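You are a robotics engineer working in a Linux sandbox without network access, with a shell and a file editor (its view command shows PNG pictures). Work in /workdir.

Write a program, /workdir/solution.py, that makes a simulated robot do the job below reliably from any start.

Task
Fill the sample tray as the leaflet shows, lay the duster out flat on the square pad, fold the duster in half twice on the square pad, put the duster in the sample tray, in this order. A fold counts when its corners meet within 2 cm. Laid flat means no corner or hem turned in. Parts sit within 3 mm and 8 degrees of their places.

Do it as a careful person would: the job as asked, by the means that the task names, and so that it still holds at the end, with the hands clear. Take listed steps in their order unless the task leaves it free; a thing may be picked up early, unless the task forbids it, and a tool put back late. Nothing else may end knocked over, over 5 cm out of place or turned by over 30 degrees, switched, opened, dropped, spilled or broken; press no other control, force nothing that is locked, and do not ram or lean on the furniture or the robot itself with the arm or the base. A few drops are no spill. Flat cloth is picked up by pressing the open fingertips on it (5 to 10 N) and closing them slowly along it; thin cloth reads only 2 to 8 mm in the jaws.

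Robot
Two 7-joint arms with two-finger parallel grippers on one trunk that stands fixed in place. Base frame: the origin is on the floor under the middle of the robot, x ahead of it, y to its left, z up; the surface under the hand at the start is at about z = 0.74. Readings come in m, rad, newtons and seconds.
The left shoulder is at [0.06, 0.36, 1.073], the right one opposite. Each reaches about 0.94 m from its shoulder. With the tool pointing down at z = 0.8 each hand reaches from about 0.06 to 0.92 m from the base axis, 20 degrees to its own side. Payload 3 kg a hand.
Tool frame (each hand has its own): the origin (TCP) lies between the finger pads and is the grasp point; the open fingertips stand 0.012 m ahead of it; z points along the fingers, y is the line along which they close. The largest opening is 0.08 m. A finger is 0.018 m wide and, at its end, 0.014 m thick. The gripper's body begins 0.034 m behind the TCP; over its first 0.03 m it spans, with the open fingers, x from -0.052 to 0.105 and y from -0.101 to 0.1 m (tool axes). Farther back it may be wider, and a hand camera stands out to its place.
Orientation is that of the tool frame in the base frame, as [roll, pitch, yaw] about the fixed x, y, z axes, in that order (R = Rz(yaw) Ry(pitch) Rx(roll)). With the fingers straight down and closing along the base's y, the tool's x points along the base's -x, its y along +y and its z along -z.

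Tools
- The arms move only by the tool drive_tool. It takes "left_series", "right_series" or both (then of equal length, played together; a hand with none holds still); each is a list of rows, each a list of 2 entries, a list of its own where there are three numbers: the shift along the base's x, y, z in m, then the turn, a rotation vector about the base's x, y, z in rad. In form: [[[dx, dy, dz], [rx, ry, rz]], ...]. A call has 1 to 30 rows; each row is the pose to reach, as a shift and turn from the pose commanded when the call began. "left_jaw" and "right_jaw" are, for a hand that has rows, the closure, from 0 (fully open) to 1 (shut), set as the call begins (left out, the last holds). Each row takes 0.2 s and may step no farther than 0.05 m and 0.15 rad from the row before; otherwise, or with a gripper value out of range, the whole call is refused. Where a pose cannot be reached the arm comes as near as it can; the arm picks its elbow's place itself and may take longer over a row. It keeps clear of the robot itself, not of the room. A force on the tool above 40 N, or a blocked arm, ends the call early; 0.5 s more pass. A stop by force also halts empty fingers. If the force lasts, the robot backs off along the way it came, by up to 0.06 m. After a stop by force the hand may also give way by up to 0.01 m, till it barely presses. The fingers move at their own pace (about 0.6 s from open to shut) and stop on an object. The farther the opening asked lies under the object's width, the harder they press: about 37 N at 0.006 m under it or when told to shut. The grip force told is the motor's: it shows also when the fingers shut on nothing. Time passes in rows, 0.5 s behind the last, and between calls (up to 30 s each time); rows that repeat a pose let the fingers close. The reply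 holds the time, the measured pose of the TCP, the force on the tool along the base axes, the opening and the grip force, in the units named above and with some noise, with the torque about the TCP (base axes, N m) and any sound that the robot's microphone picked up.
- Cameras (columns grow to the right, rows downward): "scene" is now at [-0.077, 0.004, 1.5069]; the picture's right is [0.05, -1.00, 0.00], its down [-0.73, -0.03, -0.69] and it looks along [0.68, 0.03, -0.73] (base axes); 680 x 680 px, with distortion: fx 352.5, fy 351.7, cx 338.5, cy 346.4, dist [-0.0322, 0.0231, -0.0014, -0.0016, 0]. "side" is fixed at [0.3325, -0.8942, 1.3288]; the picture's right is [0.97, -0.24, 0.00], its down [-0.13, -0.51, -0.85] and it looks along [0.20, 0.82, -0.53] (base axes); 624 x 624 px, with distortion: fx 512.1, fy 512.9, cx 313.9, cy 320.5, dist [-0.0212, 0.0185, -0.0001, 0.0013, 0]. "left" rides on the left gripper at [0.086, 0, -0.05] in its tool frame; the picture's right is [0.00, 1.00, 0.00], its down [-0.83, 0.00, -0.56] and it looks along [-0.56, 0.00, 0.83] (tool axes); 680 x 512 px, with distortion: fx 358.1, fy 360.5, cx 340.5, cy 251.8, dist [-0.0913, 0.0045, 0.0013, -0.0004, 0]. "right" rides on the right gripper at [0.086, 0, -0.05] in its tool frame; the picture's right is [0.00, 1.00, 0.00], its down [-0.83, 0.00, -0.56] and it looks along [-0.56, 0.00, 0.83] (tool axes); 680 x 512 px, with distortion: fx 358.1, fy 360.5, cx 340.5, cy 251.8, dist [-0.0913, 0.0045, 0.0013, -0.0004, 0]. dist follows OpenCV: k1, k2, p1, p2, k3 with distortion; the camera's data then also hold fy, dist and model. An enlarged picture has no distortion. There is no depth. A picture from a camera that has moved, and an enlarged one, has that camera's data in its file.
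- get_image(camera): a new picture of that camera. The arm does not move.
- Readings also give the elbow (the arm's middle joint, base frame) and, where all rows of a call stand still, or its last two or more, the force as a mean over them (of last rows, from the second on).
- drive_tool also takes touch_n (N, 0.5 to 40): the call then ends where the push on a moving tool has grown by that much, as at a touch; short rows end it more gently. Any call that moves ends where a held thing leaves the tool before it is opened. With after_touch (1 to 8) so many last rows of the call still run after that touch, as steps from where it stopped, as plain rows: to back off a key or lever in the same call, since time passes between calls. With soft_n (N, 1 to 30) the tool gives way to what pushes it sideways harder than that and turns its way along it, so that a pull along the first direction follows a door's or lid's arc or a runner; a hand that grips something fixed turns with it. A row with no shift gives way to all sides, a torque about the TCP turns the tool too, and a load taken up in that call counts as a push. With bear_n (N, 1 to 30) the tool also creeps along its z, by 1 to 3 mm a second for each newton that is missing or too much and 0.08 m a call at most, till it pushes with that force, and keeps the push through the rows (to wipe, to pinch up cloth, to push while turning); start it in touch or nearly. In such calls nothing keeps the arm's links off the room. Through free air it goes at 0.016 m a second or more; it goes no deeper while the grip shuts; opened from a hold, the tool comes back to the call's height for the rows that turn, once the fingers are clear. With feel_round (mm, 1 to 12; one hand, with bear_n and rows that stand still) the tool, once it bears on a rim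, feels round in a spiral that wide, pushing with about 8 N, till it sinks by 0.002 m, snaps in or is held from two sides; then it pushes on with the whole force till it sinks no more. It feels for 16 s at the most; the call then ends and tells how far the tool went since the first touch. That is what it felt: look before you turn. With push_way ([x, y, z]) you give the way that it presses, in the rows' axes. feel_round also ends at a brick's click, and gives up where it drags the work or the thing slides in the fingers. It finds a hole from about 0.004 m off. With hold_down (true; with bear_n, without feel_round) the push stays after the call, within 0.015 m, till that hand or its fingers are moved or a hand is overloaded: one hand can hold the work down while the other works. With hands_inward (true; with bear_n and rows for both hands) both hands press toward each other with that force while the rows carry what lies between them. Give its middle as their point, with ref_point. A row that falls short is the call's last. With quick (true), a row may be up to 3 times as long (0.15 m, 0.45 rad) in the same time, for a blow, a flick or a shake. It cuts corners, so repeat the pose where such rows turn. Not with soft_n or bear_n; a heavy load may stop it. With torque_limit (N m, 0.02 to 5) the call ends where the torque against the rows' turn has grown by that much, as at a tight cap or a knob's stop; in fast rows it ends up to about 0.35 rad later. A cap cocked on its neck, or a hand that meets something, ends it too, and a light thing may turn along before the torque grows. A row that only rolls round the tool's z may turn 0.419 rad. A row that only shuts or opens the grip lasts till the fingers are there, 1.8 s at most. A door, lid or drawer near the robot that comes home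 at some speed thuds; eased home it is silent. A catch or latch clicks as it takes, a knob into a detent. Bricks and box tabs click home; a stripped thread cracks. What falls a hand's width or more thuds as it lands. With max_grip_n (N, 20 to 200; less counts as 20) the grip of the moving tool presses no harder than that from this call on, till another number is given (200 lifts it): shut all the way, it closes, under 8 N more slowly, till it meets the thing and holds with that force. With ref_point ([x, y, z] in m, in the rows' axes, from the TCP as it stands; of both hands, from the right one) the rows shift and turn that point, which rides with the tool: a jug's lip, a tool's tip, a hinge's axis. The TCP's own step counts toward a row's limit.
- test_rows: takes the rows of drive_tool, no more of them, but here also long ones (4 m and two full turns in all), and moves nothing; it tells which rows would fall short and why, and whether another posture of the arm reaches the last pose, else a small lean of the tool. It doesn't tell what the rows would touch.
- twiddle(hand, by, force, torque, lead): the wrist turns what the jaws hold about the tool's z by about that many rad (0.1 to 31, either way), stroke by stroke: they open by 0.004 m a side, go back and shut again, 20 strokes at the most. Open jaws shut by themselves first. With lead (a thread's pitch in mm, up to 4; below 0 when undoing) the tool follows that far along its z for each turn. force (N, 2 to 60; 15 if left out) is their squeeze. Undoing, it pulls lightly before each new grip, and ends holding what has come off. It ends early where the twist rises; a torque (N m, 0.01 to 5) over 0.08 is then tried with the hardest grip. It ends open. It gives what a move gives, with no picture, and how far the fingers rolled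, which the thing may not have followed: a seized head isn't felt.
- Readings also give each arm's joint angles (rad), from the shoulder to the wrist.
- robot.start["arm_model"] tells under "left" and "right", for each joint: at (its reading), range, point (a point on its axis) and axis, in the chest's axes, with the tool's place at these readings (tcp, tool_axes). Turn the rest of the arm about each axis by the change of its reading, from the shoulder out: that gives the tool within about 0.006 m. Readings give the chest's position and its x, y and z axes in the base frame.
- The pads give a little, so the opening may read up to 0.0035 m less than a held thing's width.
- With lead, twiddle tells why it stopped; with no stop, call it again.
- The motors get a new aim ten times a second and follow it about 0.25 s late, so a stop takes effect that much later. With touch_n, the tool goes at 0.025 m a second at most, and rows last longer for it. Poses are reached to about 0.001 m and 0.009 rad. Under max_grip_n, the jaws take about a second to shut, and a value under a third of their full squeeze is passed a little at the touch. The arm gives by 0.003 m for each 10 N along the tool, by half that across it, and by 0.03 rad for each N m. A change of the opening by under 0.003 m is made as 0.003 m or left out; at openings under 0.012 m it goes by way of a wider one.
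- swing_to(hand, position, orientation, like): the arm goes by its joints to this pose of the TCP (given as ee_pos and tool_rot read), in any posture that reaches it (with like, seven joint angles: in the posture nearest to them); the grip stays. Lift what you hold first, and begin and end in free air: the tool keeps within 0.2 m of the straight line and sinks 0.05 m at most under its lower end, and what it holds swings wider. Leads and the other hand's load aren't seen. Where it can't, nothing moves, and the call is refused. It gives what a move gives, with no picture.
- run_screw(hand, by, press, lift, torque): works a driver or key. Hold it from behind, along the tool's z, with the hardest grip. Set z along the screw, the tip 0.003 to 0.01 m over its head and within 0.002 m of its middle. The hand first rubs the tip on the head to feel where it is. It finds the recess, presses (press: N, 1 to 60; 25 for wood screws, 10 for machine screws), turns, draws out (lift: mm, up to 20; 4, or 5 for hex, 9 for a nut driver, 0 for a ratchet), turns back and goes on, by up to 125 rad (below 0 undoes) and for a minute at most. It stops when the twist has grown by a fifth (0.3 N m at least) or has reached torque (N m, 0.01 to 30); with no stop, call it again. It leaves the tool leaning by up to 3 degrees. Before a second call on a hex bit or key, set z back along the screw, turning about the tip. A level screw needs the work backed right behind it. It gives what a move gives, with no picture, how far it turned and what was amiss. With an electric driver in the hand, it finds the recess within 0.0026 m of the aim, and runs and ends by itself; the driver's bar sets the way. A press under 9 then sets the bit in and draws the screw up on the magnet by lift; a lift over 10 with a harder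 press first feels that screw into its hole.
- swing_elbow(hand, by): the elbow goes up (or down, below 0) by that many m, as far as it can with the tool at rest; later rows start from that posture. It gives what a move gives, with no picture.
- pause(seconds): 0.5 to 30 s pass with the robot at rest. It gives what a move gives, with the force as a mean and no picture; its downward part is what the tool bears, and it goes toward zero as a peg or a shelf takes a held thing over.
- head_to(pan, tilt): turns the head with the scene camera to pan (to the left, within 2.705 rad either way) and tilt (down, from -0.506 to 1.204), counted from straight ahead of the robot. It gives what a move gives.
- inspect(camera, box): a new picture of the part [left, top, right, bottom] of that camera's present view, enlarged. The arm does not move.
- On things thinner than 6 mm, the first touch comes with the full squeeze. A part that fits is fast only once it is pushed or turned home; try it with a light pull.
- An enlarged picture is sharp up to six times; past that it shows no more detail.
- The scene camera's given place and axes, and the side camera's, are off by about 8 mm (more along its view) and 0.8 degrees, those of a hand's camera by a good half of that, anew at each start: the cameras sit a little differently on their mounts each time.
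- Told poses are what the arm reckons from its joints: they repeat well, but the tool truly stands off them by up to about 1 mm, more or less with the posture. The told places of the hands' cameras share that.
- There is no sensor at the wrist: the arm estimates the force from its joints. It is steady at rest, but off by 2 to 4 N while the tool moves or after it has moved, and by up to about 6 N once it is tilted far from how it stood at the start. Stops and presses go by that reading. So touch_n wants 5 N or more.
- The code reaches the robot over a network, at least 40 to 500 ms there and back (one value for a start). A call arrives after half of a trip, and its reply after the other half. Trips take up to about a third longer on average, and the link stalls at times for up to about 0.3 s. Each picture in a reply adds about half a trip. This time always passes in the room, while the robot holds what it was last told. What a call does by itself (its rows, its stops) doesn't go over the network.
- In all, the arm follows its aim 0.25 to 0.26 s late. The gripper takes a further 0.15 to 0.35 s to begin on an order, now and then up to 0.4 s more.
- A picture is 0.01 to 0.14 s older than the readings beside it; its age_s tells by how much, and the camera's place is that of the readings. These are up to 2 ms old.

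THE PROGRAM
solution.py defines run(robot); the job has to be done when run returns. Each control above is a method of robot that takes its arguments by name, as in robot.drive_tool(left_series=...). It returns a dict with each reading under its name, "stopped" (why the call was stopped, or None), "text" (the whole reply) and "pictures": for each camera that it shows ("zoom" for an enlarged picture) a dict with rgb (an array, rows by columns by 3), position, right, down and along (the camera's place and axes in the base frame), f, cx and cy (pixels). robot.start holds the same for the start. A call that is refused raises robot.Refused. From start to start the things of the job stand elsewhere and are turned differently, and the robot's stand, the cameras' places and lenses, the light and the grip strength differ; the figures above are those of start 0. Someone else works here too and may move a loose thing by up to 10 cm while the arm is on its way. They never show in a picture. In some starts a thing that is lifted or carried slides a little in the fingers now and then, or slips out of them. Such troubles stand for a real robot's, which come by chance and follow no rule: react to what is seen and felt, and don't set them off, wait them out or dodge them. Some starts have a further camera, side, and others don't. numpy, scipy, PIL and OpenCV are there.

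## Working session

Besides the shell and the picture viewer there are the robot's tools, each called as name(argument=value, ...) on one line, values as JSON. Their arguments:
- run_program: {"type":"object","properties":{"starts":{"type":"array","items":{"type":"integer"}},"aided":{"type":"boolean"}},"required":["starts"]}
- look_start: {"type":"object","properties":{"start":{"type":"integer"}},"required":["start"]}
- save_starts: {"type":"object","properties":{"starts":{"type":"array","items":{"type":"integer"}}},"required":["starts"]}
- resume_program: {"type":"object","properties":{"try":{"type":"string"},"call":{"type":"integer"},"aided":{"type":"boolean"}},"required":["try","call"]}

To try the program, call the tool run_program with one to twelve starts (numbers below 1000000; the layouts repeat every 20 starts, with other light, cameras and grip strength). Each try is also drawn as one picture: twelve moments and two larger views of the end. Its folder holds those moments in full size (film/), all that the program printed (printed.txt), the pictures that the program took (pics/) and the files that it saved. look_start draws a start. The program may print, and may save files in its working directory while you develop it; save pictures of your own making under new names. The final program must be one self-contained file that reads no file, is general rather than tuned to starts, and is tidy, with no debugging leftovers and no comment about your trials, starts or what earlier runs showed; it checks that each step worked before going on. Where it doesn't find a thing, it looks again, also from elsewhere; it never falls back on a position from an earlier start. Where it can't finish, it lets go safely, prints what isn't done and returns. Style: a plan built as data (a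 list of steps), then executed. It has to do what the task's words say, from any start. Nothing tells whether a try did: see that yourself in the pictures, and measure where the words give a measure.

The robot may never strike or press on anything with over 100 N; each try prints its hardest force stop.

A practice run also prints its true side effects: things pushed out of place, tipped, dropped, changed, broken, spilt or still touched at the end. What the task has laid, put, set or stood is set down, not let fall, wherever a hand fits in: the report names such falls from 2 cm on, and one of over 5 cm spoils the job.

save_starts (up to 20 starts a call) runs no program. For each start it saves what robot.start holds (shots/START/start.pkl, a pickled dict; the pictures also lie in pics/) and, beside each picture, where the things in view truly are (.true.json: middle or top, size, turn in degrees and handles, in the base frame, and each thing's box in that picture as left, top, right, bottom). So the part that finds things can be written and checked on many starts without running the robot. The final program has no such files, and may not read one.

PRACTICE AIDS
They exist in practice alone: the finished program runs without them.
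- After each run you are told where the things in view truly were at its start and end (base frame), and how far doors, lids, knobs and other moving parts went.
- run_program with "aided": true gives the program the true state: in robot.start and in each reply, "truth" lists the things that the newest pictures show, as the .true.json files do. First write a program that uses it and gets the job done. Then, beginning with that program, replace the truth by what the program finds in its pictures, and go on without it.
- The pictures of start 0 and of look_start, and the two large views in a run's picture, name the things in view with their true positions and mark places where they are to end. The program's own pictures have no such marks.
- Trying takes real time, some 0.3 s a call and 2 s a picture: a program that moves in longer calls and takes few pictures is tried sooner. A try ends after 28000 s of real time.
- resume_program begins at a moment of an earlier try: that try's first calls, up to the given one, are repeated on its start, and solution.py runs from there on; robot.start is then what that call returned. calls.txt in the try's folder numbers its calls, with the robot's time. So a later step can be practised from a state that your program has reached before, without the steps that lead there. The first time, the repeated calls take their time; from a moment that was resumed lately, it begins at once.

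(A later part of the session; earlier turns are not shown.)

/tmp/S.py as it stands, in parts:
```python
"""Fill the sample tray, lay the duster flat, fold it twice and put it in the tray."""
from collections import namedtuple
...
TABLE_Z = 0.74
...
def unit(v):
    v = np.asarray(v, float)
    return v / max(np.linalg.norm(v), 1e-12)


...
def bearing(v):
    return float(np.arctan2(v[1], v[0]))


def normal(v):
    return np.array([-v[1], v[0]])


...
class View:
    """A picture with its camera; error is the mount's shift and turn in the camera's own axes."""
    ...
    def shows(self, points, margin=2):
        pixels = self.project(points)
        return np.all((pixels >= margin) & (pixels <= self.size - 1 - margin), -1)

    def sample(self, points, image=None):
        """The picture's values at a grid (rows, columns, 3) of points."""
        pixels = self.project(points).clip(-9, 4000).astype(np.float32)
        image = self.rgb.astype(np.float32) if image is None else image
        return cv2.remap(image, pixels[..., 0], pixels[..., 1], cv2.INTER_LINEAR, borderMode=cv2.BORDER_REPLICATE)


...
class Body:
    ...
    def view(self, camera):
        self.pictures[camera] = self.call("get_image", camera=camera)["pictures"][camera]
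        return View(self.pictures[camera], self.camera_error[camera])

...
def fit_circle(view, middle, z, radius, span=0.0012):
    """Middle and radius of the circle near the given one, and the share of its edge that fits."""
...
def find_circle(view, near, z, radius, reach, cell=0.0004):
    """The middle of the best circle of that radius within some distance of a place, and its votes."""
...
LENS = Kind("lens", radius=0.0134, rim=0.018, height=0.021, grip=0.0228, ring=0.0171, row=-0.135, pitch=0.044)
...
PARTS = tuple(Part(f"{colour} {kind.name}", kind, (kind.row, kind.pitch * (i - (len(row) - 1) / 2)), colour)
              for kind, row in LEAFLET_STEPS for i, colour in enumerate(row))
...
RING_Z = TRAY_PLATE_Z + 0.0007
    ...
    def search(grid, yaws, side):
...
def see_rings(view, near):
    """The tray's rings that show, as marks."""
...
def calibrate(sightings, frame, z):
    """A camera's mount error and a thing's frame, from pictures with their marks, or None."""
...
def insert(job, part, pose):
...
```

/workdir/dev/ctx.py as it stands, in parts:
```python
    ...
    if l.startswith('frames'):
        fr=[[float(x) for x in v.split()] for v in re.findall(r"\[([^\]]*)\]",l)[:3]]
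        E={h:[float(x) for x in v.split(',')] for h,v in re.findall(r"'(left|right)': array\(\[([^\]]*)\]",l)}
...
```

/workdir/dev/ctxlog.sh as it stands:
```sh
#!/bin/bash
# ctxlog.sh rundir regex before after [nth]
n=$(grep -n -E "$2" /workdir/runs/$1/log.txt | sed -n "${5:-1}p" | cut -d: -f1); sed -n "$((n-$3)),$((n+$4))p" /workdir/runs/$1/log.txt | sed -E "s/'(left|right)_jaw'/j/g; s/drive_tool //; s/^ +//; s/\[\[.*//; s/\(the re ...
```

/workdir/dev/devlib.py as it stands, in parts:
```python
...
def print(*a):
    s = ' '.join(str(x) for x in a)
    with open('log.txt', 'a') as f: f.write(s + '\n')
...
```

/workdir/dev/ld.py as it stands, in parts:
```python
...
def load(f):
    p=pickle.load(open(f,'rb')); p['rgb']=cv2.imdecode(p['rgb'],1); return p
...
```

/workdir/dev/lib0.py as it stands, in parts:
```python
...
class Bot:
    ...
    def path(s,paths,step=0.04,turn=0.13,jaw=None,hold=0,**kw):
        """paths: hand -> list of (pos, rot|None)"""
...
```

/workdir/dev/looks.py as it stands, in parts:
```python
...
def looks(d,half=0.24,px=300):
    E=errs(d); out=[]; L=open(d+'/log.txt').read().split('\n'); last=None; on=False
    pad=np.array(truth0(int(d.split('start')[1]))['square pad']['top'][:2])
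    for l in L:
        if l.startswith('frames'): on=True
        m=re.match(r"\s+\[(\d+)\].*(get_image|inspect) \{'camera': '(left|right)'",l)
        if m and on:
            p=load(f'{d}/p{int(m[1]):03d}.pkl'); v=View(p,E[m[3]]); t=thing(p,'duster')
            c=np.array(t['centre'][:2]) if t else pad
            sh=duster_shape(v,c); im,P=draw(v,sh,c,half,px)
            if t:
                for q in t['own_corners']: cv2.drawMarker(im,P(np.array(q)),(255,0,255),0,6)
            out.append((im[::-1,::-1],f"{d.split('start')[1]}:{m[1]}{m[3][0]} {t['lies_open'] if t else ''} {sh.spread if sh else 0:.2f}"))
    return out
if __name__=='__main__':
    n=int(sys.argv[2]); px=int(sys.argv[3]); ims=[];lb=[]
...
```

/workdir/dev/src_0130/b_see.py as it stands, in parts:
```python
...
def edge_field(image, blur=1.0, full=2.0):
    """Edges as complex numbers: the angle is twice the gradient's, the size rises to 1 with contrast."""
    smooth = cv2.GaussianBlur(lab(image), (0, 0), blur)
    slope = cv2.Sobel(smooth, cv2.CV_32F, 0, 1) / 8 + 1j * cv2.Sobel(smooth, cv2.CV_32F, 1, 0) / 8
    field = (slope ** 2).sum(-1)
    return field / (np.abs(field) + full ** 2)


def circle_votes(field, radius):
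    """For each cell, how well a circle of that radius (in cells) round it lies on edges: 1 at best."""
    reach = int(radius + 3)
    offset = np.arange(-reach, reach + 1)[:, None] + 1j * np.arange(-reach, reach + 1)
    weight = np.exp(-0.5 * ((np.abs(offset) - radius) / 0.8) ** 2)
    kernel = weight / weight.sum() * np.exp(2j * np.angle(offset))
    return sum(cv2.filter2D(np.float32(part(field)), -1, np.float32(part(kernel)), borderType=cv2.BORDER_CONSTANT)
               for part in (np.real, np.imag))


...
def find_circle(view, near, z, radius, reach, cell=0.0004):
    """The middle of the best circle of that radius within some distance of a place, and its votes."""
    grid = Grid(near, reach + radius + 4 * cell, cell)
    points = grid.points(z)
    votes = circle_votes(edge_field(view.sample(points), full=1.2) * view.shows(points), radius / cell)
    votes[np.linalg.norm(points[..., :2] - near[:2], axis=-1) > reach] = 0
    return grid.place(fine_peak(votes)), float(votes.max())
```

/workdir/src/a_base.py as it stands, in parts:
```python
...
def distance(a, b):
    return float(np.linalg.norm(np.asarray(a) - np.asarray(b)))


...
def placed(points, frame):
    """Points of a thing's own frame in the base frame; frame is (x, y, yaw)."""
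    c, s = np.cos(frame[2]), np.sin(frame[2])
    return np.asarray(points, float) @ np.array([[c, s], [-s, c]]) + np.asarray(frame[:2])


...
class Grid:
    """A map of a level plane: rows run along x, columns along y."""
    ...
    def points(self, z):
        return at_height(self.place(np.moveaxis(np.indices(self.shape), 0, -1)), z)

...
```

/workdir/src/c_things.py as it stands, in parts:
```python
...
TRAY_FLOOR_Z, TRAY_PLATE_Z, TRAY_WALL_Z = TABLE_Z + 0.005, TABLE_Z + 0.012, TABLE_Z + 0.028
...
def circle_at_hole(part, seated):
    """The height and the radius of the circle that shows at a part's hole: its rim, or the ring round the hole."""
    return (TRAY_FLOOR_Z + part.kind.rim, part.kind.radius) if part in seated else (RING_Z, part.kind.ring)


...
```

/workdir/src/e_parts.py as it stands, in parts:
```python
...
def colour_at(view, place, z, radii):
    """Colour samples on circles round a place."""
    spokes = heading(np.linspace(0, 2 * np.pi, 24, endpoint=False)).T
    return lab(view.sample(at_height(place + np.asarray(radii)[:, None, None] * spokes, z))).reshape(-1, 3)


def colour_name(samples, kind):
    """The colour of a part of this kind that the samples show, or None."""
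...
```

View /workdir/view/a.png

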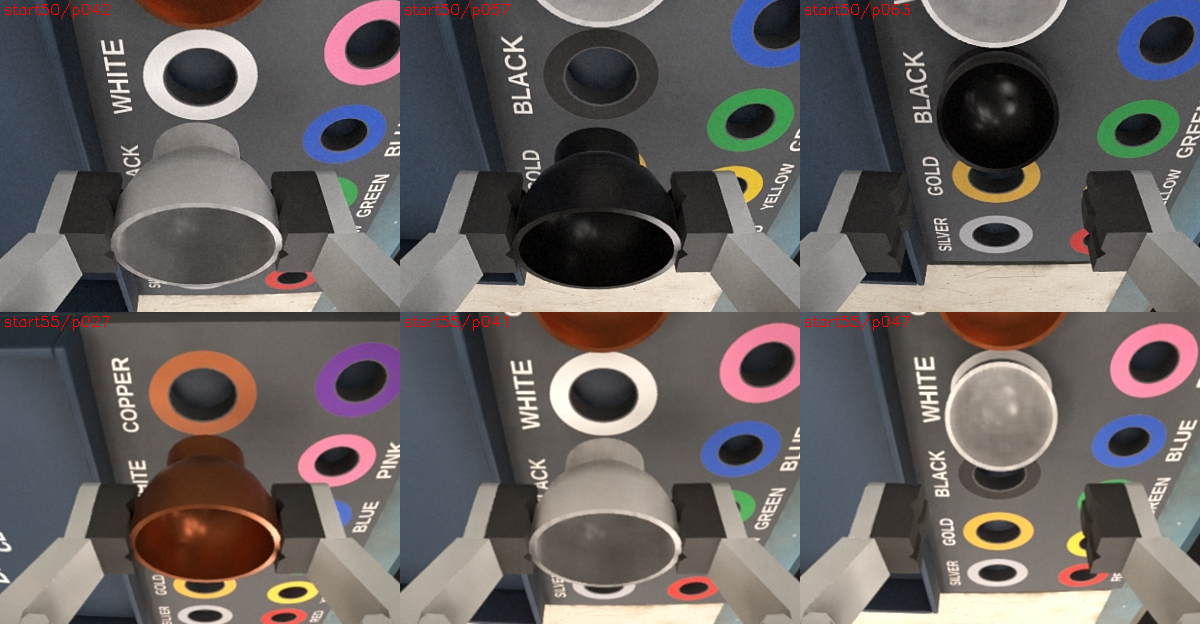

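```bash
cd /workdir; cat src/*.py > /tmp/S.py; cat > dev/inhand.py <<'EOF'
import sys,re,glob,pickle; sys.path.insert(0,'/tmp')
from S import *
np.set_printoptions(precision=2,suppress=True,linewidth=200)
P={p.name:p for p in PARTS}
def vec(s): return np.array([float(x) for x in re.split(r'[ ,]+',s.strip())])
def events(pat):
  for d in sorted(glob.glob('/workdir/runs/'+pat)):
    L=open(d+'/log.txt').read().split('\n'); fr=[l for l in L if l.startswith('frames')]
    if not fr: continue
    E=vec(re.search(r"'right': array\(\[([^\]]*)\]",fr[0]).group(1))
    for i,l in enumerate(L):
        if l.startswith('  RING'):
            name=' '.join(l.split()[1:3]); n=int(re.search(r'\[(\d+)\]',L[i-1]).group(1))
            p=pickle.load(open(f'{d}/p{n:03d}.pkl','rb')); p['rgb']=cv2.imdecode(p['rgb'],1)
            tcp=vec(re.search(r'Rx\d+ \[([^\]]*)\]',L[i-2]).group(1))
            dep=[vec(re.search(r'\[([^\]]*)\]',m).group(1)) for m in L[i+1:i+7] if m.startswith(('  DEPTH','  FELT'))]
            t=[t for t in p['truth'] if t['name']==name.replace('copper','brown').replace(' ',' sample ')]
            yield d[-7:],n,P[name],View(p,E),tcp,dep,t[0] if t else None
if __name__=='__main__':
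  ims=[]
  for d,n,part,v,tcp,dep,t in events('053*'):
    k=part.kind; z=tcp[2]+k.rim-k.grip
    c,votes=find_circle(v,tcp[:2],z,k.radius,0.006,0.0002)
    c2,r,share=fit_circle(v,c,z,k.radius)
    if d[-2:] in ('21','22','26') : print(d,n,part.name[:11].ljust(11),'rim',(c-tcp[:2])*1000,f'{votes:.2f} r{r*1000:.2f} {share:.1f}','true',(np.array(t['centre'])[:2]-tcp[:2])*1000,t['tilt'],'end',dep[-1],'FELT'*(len(dep)>1))
    if d[-2:]=='22' and k is LENS: ims.append(v.rgb[230:490,220:460,::-1])
  cv2.imwrite('/workdir/view/a.png',np.hstack(ims))
EOF
python dev/inhand.py
```

```text
start21 27 copper refl rim [0.58 0.01] 0.81 r18.33 0.7 true [0.4 2.1] 0 end [ 0.18 -0.4  -0.2 ] FELT
start21 42 white refle rim [0.35 0.48] 0.71 r18.95 0.6 true [0.3 2.3] 0 end [ 0.69 -0.5   0.1 ] 
start21 56 black refle rim [ 0.18 -2.02] 0.61 r18.27 0.8 true [0.5 1.3] 1 end [0.48 0.03 0.3 ] 
start21 70 gold reflec rim [ 0.16 -0.46] 0.89 r19.00 1.0 true [-0.1  0.7] 0 end [-0.31  0.04 -0.4 ] 
start21 84 silver refl rim [-0.57  1.99] 0.76 r18.41 0.6 true [-0.6  2.8] 1 end [-4.55 -3.49 -0.5 ] FELT
start21 121 purple lens rim [0.41 2.01] 0.75 r13.89 0.6 true [0.6 0.9] 0 end [-0.25 -0.2  -1.2 ] 
start21 135 pink lens   rim [ 0.43 -0.44] 0.83 r13.49 0.9 true [0.2 0.4] 0 end [ 0.35 -0.22  0.2 ] 
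start21 149 blue lens   rim [0.59 1.03] 0.79 r13.71 0.7 true [0.7 1.5] 1 end [-0.73 -1.4  -0.3 ] FELT
start21 186 green lens  rim [ 0.18 -0.76] 0.84 r13.62 0.9 true [ 0.3 -0.3] 0 end [-1.2   0.47 -0.3 ] FELT
start21 223 yellow lens rim [-0.02  0.6 ] 0.89 r13.68 0.9 true [-0.1  1. ] 0 end [-0.18 -0.07 -0.4 ] 
start21 259 red lens    rim [-0.13 -0.65] 0.85 r13.52 0.9 true [-0.2  0.1] 0 end [0.39 0.35 0.3 ] 
start22 27 copper refl rim [-0.76  1.72] 0.78 r19.07 0.7 true [1.1 2.1] 1 end [ 0.61 -0.45 -0.1 ] FELT
start22 42 white refle rim [-0.33  1.19] 0.65 r18.99 0.8 true [1. 2.] 1 end [ 0.27 -0.4  -0.1 ] 
start22 56 black refle rim [-0.63  1.64] 0.64 r18.90 0.7 true [0.7 1.7] 1 end [-0.13 -0.34 -0.5 ] 
start22 70 gold reflec rim [-0.93 -0.7 ] 0.86 r18.76 0.6 true [0.9 1.5] 1 end [0.43 0.13 0.4 ] 
start22 84 silver refl rim [-0.68  1.02] 0.81 r18.65 0.7 true [1.3 2.3] 1 end [ 0.1 -0.5 -0.3] 
start22 98 purple lens rim [-1.02  1.67] 0.79 r13.55 0.7 true [0.6 0.6] 0 end [-0.05 -0.1  -0.3 ] 
start22 112 pink lens   rim [-0.63  0.27] 0.86 r13.79 0.8 true [1.4 0.6] 1 end [ 0.25 -0.45  0.1 ] 
start22 129 blue lens   rim [-0.82  1.04] 0.84 r13.47 0.6 true [1.  0.8] 0 end [-0.21 -0.21 -0.4 ] 
start22 143 green lens  rim [-0.55  0.9 ] 0.87 r13.59 0.9 true [0.7 1.8] 0 end [ 0.34 -0.31  0.3 ] FELT
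start22 158 yellow lens rim [-0.58  0.13] 0.93 r13.40 0.8 true [1.3 0.8] 0 end [-0.1   0.07  0.4 ] 
start22 172 red lens    rim [-0.55  1.73] 0.88 r13.64 0.9 true [1.1 2. ] 0 end [ 0.09 -0.11 -0.3 ] 
start26 27 copper refl rim [ 1.59 -0.42] 0.84 r18.87 0.8 true [0.6 0.6] 0 end [ 0.08  0.25 -0.5 ] FELT
start26 42 white refle rim [ 0.9  -3.22] 0.38 r18.48 0.4 true [0.  1.1] 0 end [-0.51 -3.79  4.6 ] FELT
start26 56 black refle rim [1.22 1.22] 0.79 r18.75 0.6 true [1.3 0.9] 1 end [ 0.17  0.6  -0.5 ] FELT
start26 71 gold reflec rim [-0.17 -1.52] 0.88 r18.84 0.7 true [-0.1 -1.7] 1 end [-0.29  0.73 -0.9 ] 
start26 85 silver refl rim [ 0.24 -0.42] 0.80 r18.58 0.7 true [ 0.  -0.4] 0 end [-0.41 -0.12 -0.3 ] 
start26 99 purple lens rim [0.42 2.66] 0.74 r13.83 0.8 true [-0.2 -0.1] 1 end [-0.07 -0.99 -0.5 ] FELT
start26 114 pink lens   rim [1.11 2.06] 0.77 r14.00 0.8 true [0.2 0. ] 1 end [ 0.44 -1.09 -0.9 ] FELT
start26 129 blue lens   rim [-0.01  1.13] 0.82 r13.63 0.9 true [-0.5  0.9] 0 end [ 0.2  -0.52  0.2 ] 
start26 143 green lens  rim [0.86 1.35] 0.85 r13.65 0.8 true [ 0.2 -0.6] 0 end [-1.09 -1.33 -0.7 ] FELT
start26 158 yellow lens rim [0.39 0.74] 0.92 r13.59 1.0 true [-0.1  0. ] 0 end [-0.79  0.   -0.2 ] 
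start26 172 red lens    rim [0.6  0.63] 0.86 r13.69 0.9 true [-0.4 -2. ] 0 end [-0.56 -0.37 -1.1 ] FELT
```

View /workdir/view/a.png

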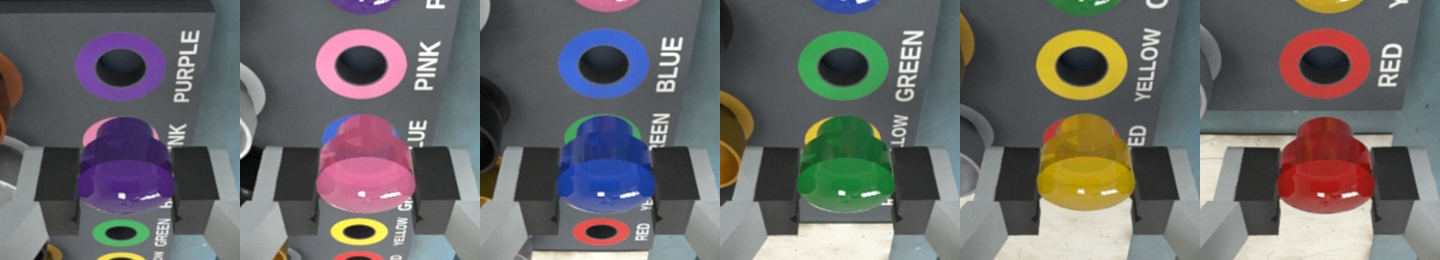

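```bash
cd /workdir; python - <<'EOF'
import glob,re,numpy as np
for kind in ('reflector','lens'):
    out=[];ok=[]
    for d in sorted(glob.glob('runs/05[35]_*')):
        L=open(d+'/log.txt').read().split('\n'); o=[]
        for i,l in enumerate(L):
            if 'check the filled' in l: break
            if l.startswith('  DEPTH') and kind in l:
                v=[float(x) for x in re.search(r'\[(.*)\]',l).group(1).split()]
                if L[i+2].startswith('  FELT'):
                    w=[float(x) for x in re.search(r'\[(.*)\]',L[i+2]).group(1).split()]
                    o.append('%s(%.1f,%.1f%s)'%(l.split()[1][:2],w[0],w[1],',z%.1f'%w[2] if w[2]>.8 else '')+('' if v[2]>5 else '!%.1f'%v[2]))
                else: ok.append(v)
        if o: print(kind[:4],d[-2:],*o)
    ok=np.array(ok); print(kind,'straight',len(ok),ok.mean(0).round(2),ok.std(0).round(2),ok[:,2].max())
EOF
```

```text
refl 21 co(0.2,-0.4) si(-4.5,-3.5)
refl 22 co(0.6,-0.5)
refl 26 co(0.1,0.2) wh(-0.5,-3.8,z4.6)!3.7 bl(0.2,0.6)
refl 28 bl(1.3,-1.7)
refl 32 co(-0.2,-1.2) wh(-0.0,-0.1) bl(-1.2,-0.7) go(-1.0,-1.0,z4.9) si(-1.9,-1.1)
refl 36 wh(0.1,-0.3) go(-0.4,0.0)
refl 37 go(-0.0,-2.1)
refl 39 wh(-0.0,0.4) bl(-0.3,-0.5)
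refl 40 co(0.9,-2.2) bl(0.6,-0.3)
refl 45 bl(0.5,-0.7)
refl 41 bl(0.1,-2.6) si(-0.2,-1.0,z3.3)!3.4
refl 42 go(1.5,-0.2)
refl 43 go(0.9,0.3)
refl 44 bl(1.2,-2.5)
refl 46 co(0.6,-2.3) wh(0.0,-0.2) go(-0.6,-1.1)
refl 47 co(-0.2,0.4) wh(-0.2,-0.1) bl(-0.1,-0.1) go(-0.2,0.3) si(-0.3,-0.4)
refl 49 bl(0.1,-1.9)
refl 50 co(-0.1,0.7) wh(-0.7,-4.7) bl(-0.8,-7.8,z1.4)
refl 51 co(1.5,-0.5) wh(1.9,-0.1) go(1.5,-0.6) si(1.6,-0.8)
refl 55 wh(1.1,-3.7,z3.3)
refl 57 si(2.6,1.3)
reflector straight 71 [ 0.28 -0.12 -0.11] [0.45 0.36 0.46] 0.7
lens 21 bl(-0.7,-1.4) gr(-1.2,0.5)
lens 22 gr(0.3,-0.3)
lens 26 pu(-0.1,-1.0) pi(0.4,-1.1) gr(-1.1,-1.3) re(-0.6,-0.4)
lens 32 pi(-1.1,1.7) re(-0.0,-0.8)
lens 37 pu(-0.8,-1.4) pi(-1.4,-0.3)
lens 39 pu(-0.2,-0.0) pi(-0.9,0.2) bl(-0.9,-0.4)
lens 40 pu(0.7,-1.9) pi(-0.3,-1.1)
lens 41 bl(0.6,-1.2) ye(0.5,-1.9)
lens 44 gr(1.4,-0.2)
lens 46 bl(0.5,-1.7)
lens 47 pu(-1.6,-0.5) pi(-1.0,-2.1) bl(-0.1,-0.6) gr(-0.2,-0.0)
lens 51 pu(1.5,0.5) pi(1.8,-0.7) gr(2.6,1.3) ye(1.2,-0.5)
lens 57 pu(1.5,0.1) bl(1.4,1.5)
lens straight 102 [ 0.22 -0.06 -0.22] [0.42 0.36 0.58] 2.5
```

```bash
cd /workdir; python - <<'EOF'
p='src/b_see.py'; s=open(p).read()
s=s.replace('''def circle_votes(field, radius):
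    """For each cell, how well a circle of that radius (in cells) round it lies on edges: 1 at best."""
''','''def circle_votes(field, radius, side=None):
    """For each cell, how well a circle of that radius (in cells) round it, or one side of it, lies on edges: 1 at best."""
''').replace('''    kernel = weight / weight.sum()''','''    if side is not None:
        weight *= np.cos(np.angle(offset) - bearing(side)) > -0.15
    kernel = weight / weight.sum()''')
s=s.replace('''    """The middle of the best circle of that radius within some distance of a place, and its votes."""
''','''    """The middle of the best circle of that radius within some distance of a place, and its votes.

    Only its far side counts: that is where a rim stands out against what lies behind.
    """
''').replace('''    votes = circle_votes(edge_field(view.sample(points), full=1.2) * view.shows(points), radius / cell)
''','''    field = edge_field(view.sample(points), full=FULL) * view.shows(points)
    votes = circle_votes(field, radius / cell, near[:2] - view.position[:2] if SIDE else None)
''')
open('/tmp/b_try.py','w').write(s+'\nSIDE=True; FULL=1.2\n')
EOF
cat src/a*.py /tmp/b_try.py src/[c-i]*.py > /tmp/S.py; cat > dev/pickerr.py <<'EOF'
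import sys,re,glob,pickle; sys.path.insert(0,'/tmp')
import S
from S import *
from inhand import vec,P
np.set_printoptions(precision=2,suppress=True,linewidth=200)
def picks(pat):
  for d in sorted(glob.glob('/workdir/runs/'+pat)):
    L=open(d+'/log.txt').read().split('\n'); fr=[l for l in L if l.startswith('frames')]
    if not fr: continue
    E=vec(re.search(r"'right': array\(\[([^\]]*)\]",fr[0]).group(1))
    for i,l in enumerate(L):
        if l.startswith('  RING') and 'get_image' in L[i-7]:
            name=' '.join(l.split()[1:3]); n=int(re.search(r'\[(\d+)\]',L[i-7]).group(1))
            p=pickle.load(open(f'{d}/p{n:03d}.pkl','rb')); p['rgb']=cv2.imdecode(p['rgb'],1)
            t=[t for t in p['truth'] if t['name']==name.replace('copper','brown').replace(' ',' sample ')]
            if t: yield d[-7:],n,P[name],View(p,E),np.array(t[0]['centre'][:2])
if __name__=='__main__':
  D=list(picks('053*')); print(len(D))
  for side,full in ((False,1.2),(True,1.2),(True,3),(True,6)):
    S.SIDE,S.FULL=side,full; R={}
    for d,n,part,v,t in D:
        c,votes=find_circle(v,t,TABLE_Z+part.kind.rim,part.kind.radius,0.005); w=unit(t-v.position[:2])
        R.setdefault(part.name,[]).append([(c-t)@w*1000,(c-t)@normal(w)*1000,votes])
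    print(side,full,' '.join('%s %.1f±%.1f'%(k[:3],np.mean(r,0)[0],np.std(r,0)[0]) for k,r in R.items()),'| lat %.2f'%np.std(np.vstack(list(R.values()))[:,1]),'minvote %.2f'%np.vstack(list(R.values()))[:,2].min())
EOF
cd dev; python pickerr.py
```

```text
131
False 1.2 cop -0.6±1.1 whi -0.3±0.8 bla -0.9±0.9 gol -0.7±0.8 sil -0.6±0.8 pur -0.3±0.9 pin -0.0±0.9 blu -0.1±0.7 gre -0.1±0.7 yel 0.1±0.8 red -0.0±0.7 | lat 0.90 minvote 0.69
True 1.2 cop -0.0±1.1 whi 0.1±0.8 bla -1.5±0.9 gol -0.2±0.9 sil -0.2±0.7 pur 0.1±0.9 pin 0.3±0.9 blu 0.3±0.8 gre 0.2±0.8 yel 0.3±0.8 red 0.3±0.7 | lat 0.90 minvote 0.89
True 3 cop -0.0±1.1 whi 0.1±0.8 bla -1.5±1.0 gol -0.2±0.9 sil -0.2±0.7 pur 0.1±0.9 pin 0.3±0.9 blu 0.2±0.8 gre 0.2±0.8 yel 0.4±0.8 red 0.2±0.7 | lat 0.91 minvote 0.64
True 6 cop -0.0±1.1 whi 0.0±0.8 bla -1.7±1.1 gol -0.2±0.9 sil -0.2±0.7 pur 0.0±0.9 pin 0.3±0.9 blu 0.2±0.8 gre 0.2±0.8 yel 0.4±0.8 red 0.2±0.7 | lat 0.91 minvote 0.35
```

```bash
cd /workdir; sed 's/full=FULL/full=1.2/; s/ if SIDE else None//' /tmp/b_try.py | grep -v "^SIDE" > src/b_see.py; cat src/*.py > /tmp/S.py; cat > dev/off.py <<'EOF'
import sys,re,glob,pickle,os; sys.path.insert(0,'/tmp')
from S import *
np.set_printoptions(precision=2,suppress=True,linewidth=200)
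P={p.name:p for p in PARTS}
def vec(s): return np.array([float(x) for x in re.split(r'[ ,]+',s.strip())])
def pic(d,n):
    p=pickle.load(open(f'{d}/p{n:03d}.pkl','rb')); p['rgb']=cv2.imdecode(p['rgb'],1); return p
def true(p,part):
    return next((t for t in p['truth'] if t['name']==part.name.replace('copper','brown').replace(' ',' sample ')),None)
def num(l): return int(re.search(r'\[(\d+)\]',l).group(1))
def setup(d):
    L=open(d+'/log.txt').read().split('\n'); f='/tmp/cal_'+os.path.basename(d)
    if not os.path.exists(f):
        ps=[pic(d,num(l)) for l in L if "get_image {'camera': 'right'}" in l][:4]
        t=next(t for t in ps[0]['truth'] if t['name']=='sample tray' and 'centre' in t); fr=np.array([*t['centre'][:2],0.])
        pickle.dump(calibrate([(p,m) for p in ps for m in [see_rings(View(p),fr)] if len(m)>=4],fr,RING_Z),open(f,'wb'))
    return (L,*pickle.load(open(f,'rb')))
def dirs(*pats): return [d for p in pats for d in sorted(glob.glob('/workdir/runs/'+p))]
EOF
cat > dev/t8.py <<'EOF'
from off import *
R={}; B=[]
for d in dirs('053*','055*'):
    L,E,tray=setup(d); rows=[]
    for i,l in enumerate(L):
        if 'check the filled' in l: break
        if l.startswith('  RING'):
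            part=P[' '.join(l.split()[1:3])]; k=part.kind
            p=pic(d,num(L[i-1])); v=View(p,E); tcp=vec(re.search(r'Rx\d+ \[([^\]]*)\]',L[i-2]).group(1)); t=true(p,part)
            dep=[vec(re.search(r'\[([^\]]*)\]',m).group(1)) for m in L[i+1:i+7] if m.startswith(('  DEPTH','  FELT'))]
            w=unit(tcp[:2]-v.position[:2]); z=tcp[2]+k.rim-k.grip
            fits=[(*find_circle(v,tcp[:2],z-s,k.radius,0.002),s) for s in np.arange(-2,10)*.001]
            c,votes,s=max(fits,key=lambda f:f[1]); a=(c-tcp[:2])@w*1000; lat=(c-tcp[:2])@normal(w)*1000
            slide=s*1000-a/1.7
            rows.append((part,slide,lat,votes,dep,w,s,a,t and (tcp[2]-k.grip+k.height/2-t['centre'][2])*1000,t and t['tilt']))
    lat=np.array([r[2] for r in rows]); fl=[(r[2],-r[4][1][:2]@normal(r[5])) for r in rows if len(r[4])>1]
    print(d[-11:],'lat %.1f±%.1f'%(lat.mean(),lat.std()),'felt lat',np.round(np.mean([f[1] for f in fl]),1) if fl else '','slide %.1f±%.1f'%(np.median([r[1] for r in rows]),np.std([r[1] for r in rows])),'minv %.2f'%min(r[3] for r in rows),
       *['\n    %s slide %.1f (s%.0f a%.1f) true %.1f tilt %d depth %s'%(r[0].name,r[1],r[6]*1000,r[7],r[8],r[9],[q[2] for q in r[4]]) for r in rows if abs(r[1])>2.2 or r[8]>1.7])
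EOF
cd dev; python t8.py | sed 's/np.float64//g'
```

```text
053_start21 lat -0.2±0.4 felt lat -1.6 slide 0.3±0.6 minv 0.79
053_start22 lat 0.8±0.4 felt lat 0.5 slide -0.3±0.4 minv 0.78
053_start23 lat 1.1±0.2 felt lat  slide 0.2±0.9 minv 0.78
053_start26 lat -0.7±0.4 felt lat -0.2 slide -0.4±1.4 minv 0.81 
    white reflector slide 4.0 (s4 a0.0) true 2.9 tilt 0 depth [(3.7), (4.6)]
053_start28 lat 0.8±0.3 felt lat 1.3 slide -0.1±0.7 minv 0.78
053_start32 lat -0.7±0.3 felt lat -0.8 slide 0.1±1.7 minv 0.80 
    gold reflector slide 5.0 (s5 a-0.1) true 4.9 tilt 1 depth [(11.9), (4.9)]
053_start34 lat 0.2±0.3 felt lat  slide -0.6±0.8 minv 0.81
053_start36 lat -0.4±0.6 felt lat -0.1 slide -0.9±0.8 minv 0.81
053_start37 lat -0.6±0.3 felt lat -0.7 slide -0.1±0.8 minv 0.78
053_start39 lat -0.9±0.4 felt lat -0.5 slide -0.4±1.0 minv 0.79
053_start40 lat 0.2±0.4 felt lat 0.5 slide -0.2±0.6 minv 0.78
053_start45 lat 0.1±0.4 felt lat 0.5 slide -0.4±0.8 minv 0.74
055_start41 lat -0.2±0.3 felt lat 0.3 slide -0.3±1.4 minv 0.81 
    silver reflector slide 3.4 (s4 a1.1) true 3.2 tilt 0 depth [(3.4), (3.3)] 
    pink lens slide 2.0 (s3 a1.6) true 2.4 tilt 0 depth [(2.4)]
055_start42 lat 0.3±0.4 felt lat 1.5 slide 0.3±1.2 minv 0.79 
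    yellow lens slide 3.3 (s4 a1.3) true 2.8 tilt 0 depth [(2.5)]
055_start43 lat 0.9±0.3 felt lat 0.9 slide -0.6±0.8 minv 0.79
055_start44 lat 0.3±0.4 felt lat 1.3 slide -0.6±1.0 minv 0.81
055_start46 lat -0.2±0.5 felt lat 0.1 slide 0.1±0.9 minv 0.82
055_start47 lat -1.0±0.4 felt lat -0.5 slide -0.7±1.0 minv 0.82 
    pink lens slide -2.3 (s-2 a0.6) true -1.8 tilt 0 depth [(5.8), (-0.9)]
055_start49 lat 0.3±0.5 felt lat 0.1 slide -0.1±0.5 minv 0.77
055_start50 lat -0.4±0.7 felt lat -0.6 slide -0.1±0.5 minv 0.78
055_start51 lat 1.4±0.4 felt lat 1.7 slide -0.2±0.6 minv 0.71
055_start53 lat 0.7±0.4 felt lat  slide -0.0±0.8 minv 0.82
055_start55 lat 0.8±0.3 felt lat 1.1 slide 0.3±0.8 minv 0.85
055_start57 lat 1.2±0.4 felt lat 1.8 slide -0.5±0.8 minv 0.83 
    yellow lens slide -2.2 (s-2 a0.4) true -0.8 tilt 1 depth [(-0.6)]
```

```bash
cd /workdir; dev/ctxlog.sh 055_start43 "cannot get over" 4 6; echo; dev/ctxlog.sh 055_start50 "cannot get over" 6 3; echo; dev/ctxlog.sh 055_start53 "slipped" 6 0; grep -n "slipped\|check the" runs/055_start53/log.txt | cut -c1-60
```

```text
[105] {'touch_n': 7} Rx1 [0.614, -0.5284, 0.763] F[-0.8, -0.2, -0.5] o=0.039/0.0
[106] {j: 1.0} Rx1 [0.6139, -0.5284, 0.7629] F[-0.9, 0.2, -0.9] o=0.0253/26.4
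[107] Rx3 [0.6135, -0.5285, 0.8056] F[-1.5, 0.2, -0.9] o=0.0179/0.0
[108] Rx5 [0.61, -0.5242, 0.8059] F[-2.6, 0.8, 1.6] o=0.0/21.2 STOP 1 (right hand): the held thing left the tool
Could not seat the purple lens: the hand cannot get over its hole.
[109] Rx2 [0.6097, -0.5242, 0.8606] F[-1.0, -0.1, 0.1] o=0.0/21.1
[110] {j: 0.0} Rx14 [0.5144, -0.2615, 0.9474] F[0.9, -2.9, -0.1] o=0.08/0.1
[111] IMG 'right'}
NOTE tray [ 0.5992 -0.2615 -0.0016] [(1.7, 0.92), (0.5, 0.92), (1.9, 0.66), (1.5, 0.94), (0.3, 0.85), (0.4, 0.97), (0.3, 0.97), (0.3, 0.97), (0.4, 0.98), (0.4, 0.99), (0.
STEP find the parts 111
[112] {j: 0.0} Rx7 [0.5086, -0.5419, 0.9537] F[-0.6, 0.2, 0.0] o=0.08/0.1

[92] IMG 'right'}
[93] {j: 0.38} Rx4 [0.3739, -0.2213, 0.8066] F[0.6, -1.9, 1.5] o=0.0496/0.0
[94] {'touch_n': 7} Rx1 [0.3735, -0.2202, 0.7776] F[0.0, -2.5, 1.1] o=0.0496/0.1
[95] {j: 1.0} Rx1 [0.3728, -0.22, 0.7777] F[0.9, -0.5, 0.8] o=0.0374/27.0
[96] Rx3 [0.3731, -0.2208, 0.8203] F[0.4, -0.7, -0.7] o=0.0374/26.5
[97] Rx7 [0.3744, -0.2159, 0.8152] F[1.2, 0.3, 1.5] o=0.0218/0.1 STOP 4 (right hand): the held thing left the tool
Could not seat the black reflector: the hand cannot get over its hole.
[98] Rx1 [0.3741, -0.2157, 0.86] F[-0.6, -1.4, -0.3] o=0.0/20.8
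[99] {j: 0.0} Rx11 [0.3665, -0.2104, 0.9478] F[1.4, 0.1, -1.1] o=0.08/0.0
[100] IMG 'right'}

[264] IMG 'right'}
[265] {j: 0.515} Rx3 [0.4629, -0.0957, 0.8026] F[0.3, -0.5, 1.4] o=0.039/0.0
[266] {'touch_n': 7} Rx1 [0.4625, -0.0956, 0.7746] F[1.7, -0.9, 2.6] o=0.039/0.1
[267] {j: 1.0} Rx1 [0.4635, -0.0955, 0.7756] F[4.1, -0.4, 3.2] o=0.0255/20.8
[268] Rx3 [0.4627, -0.0964, 0.8065] F[0.7, 0.2, 2.2] o=0.0/16.0 STOP 3 (right hand): the held thing left the tool
[269] Rx1 [0.4628, -0.087, 0.8055] F[1.5, -0.1, 1.4] o=0.0/16.5
Could not seat the green lens: it slipped from the fingers.
224:STEP check the filled tray 175
229:Could not check the filled tray: not in its hole: blue l
345:Could not seat the green lens: it slipped from the finge
522:NOTE undone ['seat the green lens', 'seat the yellow len
```

```bash
cd /workdir/dev; cat > t9.py <<'EOF'
from off import *
R={}; C={}
for d in dirs('053*','055*'):
    L,E,tray=setup(d); rows={}; seated=set()
    for i,l in enumerate(L):
        if l.startswith('  RING') and 'get_image' in L[i-7] and len(seated)<11:
            part=P[' '.join(l.split()[1:3])]; k=part.kind; p=pic(d,num(L[i-7])); v=View(p,E); t=true(p,part)
            if t and t['centre'][2]<.755:
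                t=np.array(t['centre'][:2]); w=unit(t-v.position[:2])
                rows[part.name]=[(find_circle(v,t,TABLE_Z+k.rim,k.radius-dr,0.005)[0]-t)@w*1000 for dr in (0,.0006,.0012)]
        if l.startswith('  SITS') or l.startswith('  NOTE tray'):
            p=pic(d,num(L[i-1])); v=View(p,E)
            for part in [P[' '.join(l.split()[1:3])]] if 'SITS' in l else PARTS:
                t=true(p,part); hole=placed(part.hole,tray)
                if t and distance(t['centre'][:2],hole)<.008:
                    c,votes=find_circle(v,hole,*circle_at_hole(part,{part}),0.005)
                    good=t['tilt']<5 and t['centre'][2]<.7605
                    C.setdefault(('near' if 'SITS' in l else 'far',good,part.name if good else ''),[]).append((distance(c,hole)*1000,votes))
                elif t and 'NOTE' in l:
                    c,votes=find_circle(v,hole,*circle_at_hole(part,{part}),0.005); C.setdefault(('far','empty',part.kind.name),[]).append((distance(c,hole)*1000,votes))
    m=np.median([r[0] for r in rows.values()])
    for k,r in rows.items(): R.setdefault(k,[]).append(np.array(r)-m)
for k in list(R)[:6]: print(k,np.mean(R[k],0),np.std(R[k],0))
for k,c in sorted(C.items(),key=str): c=np.array(c); print(k,len(c),'dist',np.percentile(c[:,0],[0,50,90,100]),'votes',np.percentile(c[:,1],[0,50,100]))
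EOF
python t9.py
```

```text
copper reflector [-0.11 -0.58 -0.65] [0.41 0.8  0.51]
white reflector [ 0.05  0.7  -0.62] [0.21 0.35 0.81]
black reflector [-1.81 -1.23 -0.63] [0.79 0.73 0.75]
gold reflector [-0.26  0.3  -0.66] [0.44 0.48 0.82]
silver reflector [-0.18  0.52 -0.22] [0.3  0.34 1.26]
purple lens [-0.04  0.67  1.49] [0.54 0.53 0.52]
('far', 'empty', 'lens') 91 dist [0.07 1.92 3.35 4.54] votes [0.69 0.78 0.81]
('far', 'empty', 'reflector') 34 dist [3.04 4.54 4.72 4.73] votes [0.21 0.44 0.9 ]
('far', False, '') 7 dist [3.87 4.05 4.56 4.63] votes [0.6  0.86 0.86]
('far', True, 'black reflector') 54 dist [0.86 2.81 3.67 3.95] votes [0.85 0.89 0.92]
('far', True, 'blue lens') 52 dist [2.2  3.04 3.56 3.88] votes [0.76 0.79 0.84]
('far', True, 'copper reflector') 66 dist [0.33 1.37 2.18 3.75] votes [0.93 0.95 0.97]
('far', True, 'gold reflector') 54 dist [0.45 1.52 2.33 3.35] votes [0.95 0.96 0.97]
('far', True, 'green lens') 48 dist [2.45 3.02 3.4  3.59] votes [0.71 0.77 0.81]
('far', True, 'pink lens') 52 dist [1.02 1.52 2.18 2.58] votes [0.82 0.86 0.9 ]
('far', True, 'purple lens') 53 dist [0.27 1.14 2.33 3.54] votes [0.79 0.84 0.88]
('far', True, 'red lens') 51 dist [0.08 1.03 1.76 2.32] votes [0.79 0.83 0.88]
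('far', True, 'silver reflector') 54 dist [0.59 1.57 2.46 3.31] votes [0.78 0.86 0.89]
('far', True, 'white reflector') 61 dist [0.45 1.37 2.42 2.81] votes [0.87 0.91 0.96]
('far', True, 'yellow lens') 49 dist [0.91 1.68 2.54 2.92] votes [0.81 0.84 0.89]
('near', False, '') 2 dist [0.94 2.19 3.18 3.43] votes [0.82 0.87 0.92]
('near', True, 'black reflector') 21 dist [1.27 2.33 3.02 3.26] votes [0.76 0.85 0.9 ]
('near', True, 'blue lens') 26 dist [0.27 0.82 1.43 3.81] votes [0.92 0.94 0.96]
('near', True, 'copper reflector') 24 dist [1.18 2.12 2.74 3.2 ] votes [0.95 0.96 0.97]
('near', True, 'gold reflector') 22 dist [0.22 1.05 1.95 2.55] votes [0.97 0.98 0.98]
('near', True, 'green lens') 25 dist [0.23 0.98 1.71 4.54] votes [0.91 0.93 0.96]
('near', True, 'pink lens') 23 dist [0.12 0.76 1.65 2.73] votes [0.91 0.95 0.96]
('near', True, 'purple lens') 22 dist [0.3  1.06 2.01 3.22] votes [0.88 0.92 0.95]
('near', True, 'red lens') 22 dist [0.34 0.85 1.66 4.34] votes [0.91 0.95 0.97]
('near', True, 'silver reflector') 22 dist [0.12 1.02 1.72 4.14] votes [0.94 0.98 0.98]
('near', True, 'white reflector') 23 dist [0.35 0.68 1.19 3.18] votes [0.96 0.98 0.98]
('near', True, 'yellow lens') 24 dist [0.15 1.1  1.84 4.6 ] votes [0.94 0.96 0.98]
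```

```bash
cd /workdir/dev; cat > t9.py <<'EOF'
from off import *
from collections import Counter
C={}; ims=[]
for d in dirs('053*','055*'):
    L,E,tray=setup(d); got=False
    for i,l in enumerate(L):
        if l.startswith('  RING black') and 'get_image' in L[i-7] and len(ims)<8 and not got:
            part=P['black reflector']; k=part.kind; p=pic(d,num(L[i-7])); v=View(p,E); t=np.array(true(p,part)['centre'][:2]); got=True
            g=Grid(t,0.03,0.0004); im=np.uint8(np.clip(v.sample(g.points(TABLE_Z+k.rim))*1.6,0,255))[...,::-1].copy()
            for a in np.arange(0,6.28,.4): im[int(round(75+47*np.sin(a))),int(round(75+47*np.cos(a)))]=(0,0,255)
            ims.append(im)
        if l.startswith('  SITS') or l.startswith('  NOTE tray'):
            p=pic(d,num(L[i-1])); v=View(p,E)
            for part in [P[' '.join(l.split()[1:3])]] if 'SITS' in l else PARTS:
                t=true(p,part); hole=placed(part.hole,tray); there=bool(t and distance(t['centre'][:2],hole)<.008)
                if t:
                    s=colour_at(v,hole,TRAY_PLATE_Z,[0,.002,.004]); e=C.setdefault((part.name,'near' if 'SITS' in l else 'far',there),[]); e.append((colour_name(s,part.kind),np.median(s[:,0])))
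for k,c in sorted(C.items(),key=str):
    n=Counter(x[0] for x in c)
    if set(n)!={k[0].split()[0]} and k[2] or not k[2] and k[0].split()[0] in n: print(k,dict(n),np.percentile([x[1] for x in c],[0,100]))
cv2.imwrite('../view/a.png',np.hstack(ims))
EOF
python t9.py
```

```text
('black reflector', 'far', True) {'silver': 54, 'black': 2} [12.03 64.37]
('black reflector', 'near', True) {'silver': 18, 'black': 4} [10.35 40.3 ]
('copper reflector', 'far', True) {'copper': 54, 'gold': 12} [38.29 88.17]
('copper reflector', 'near', True) {'copper': 23, 'gold': 1} [31.1  68.05]
('gold reflector', 'far', True) {None: 45, 'gold': 9} [81.78 99.1 ]
('gold reflector', 'near', True) {'gold': 16, None: 6} [58.09 94.58]
('silver reflector', 'far', True) {'white': 41, 'silver': 13} [72.62 98.16]
('silver reflector', 'near', True) {'silver': 20, 'white': 2} [69.95 99.88]
('white reflector', 'far', True) {'white': 61, 'silver': 5} [58.98 88.92]
('white reflector', 'near', True) {'silver': 23, 'white': 1} [52.98 87.34]
```

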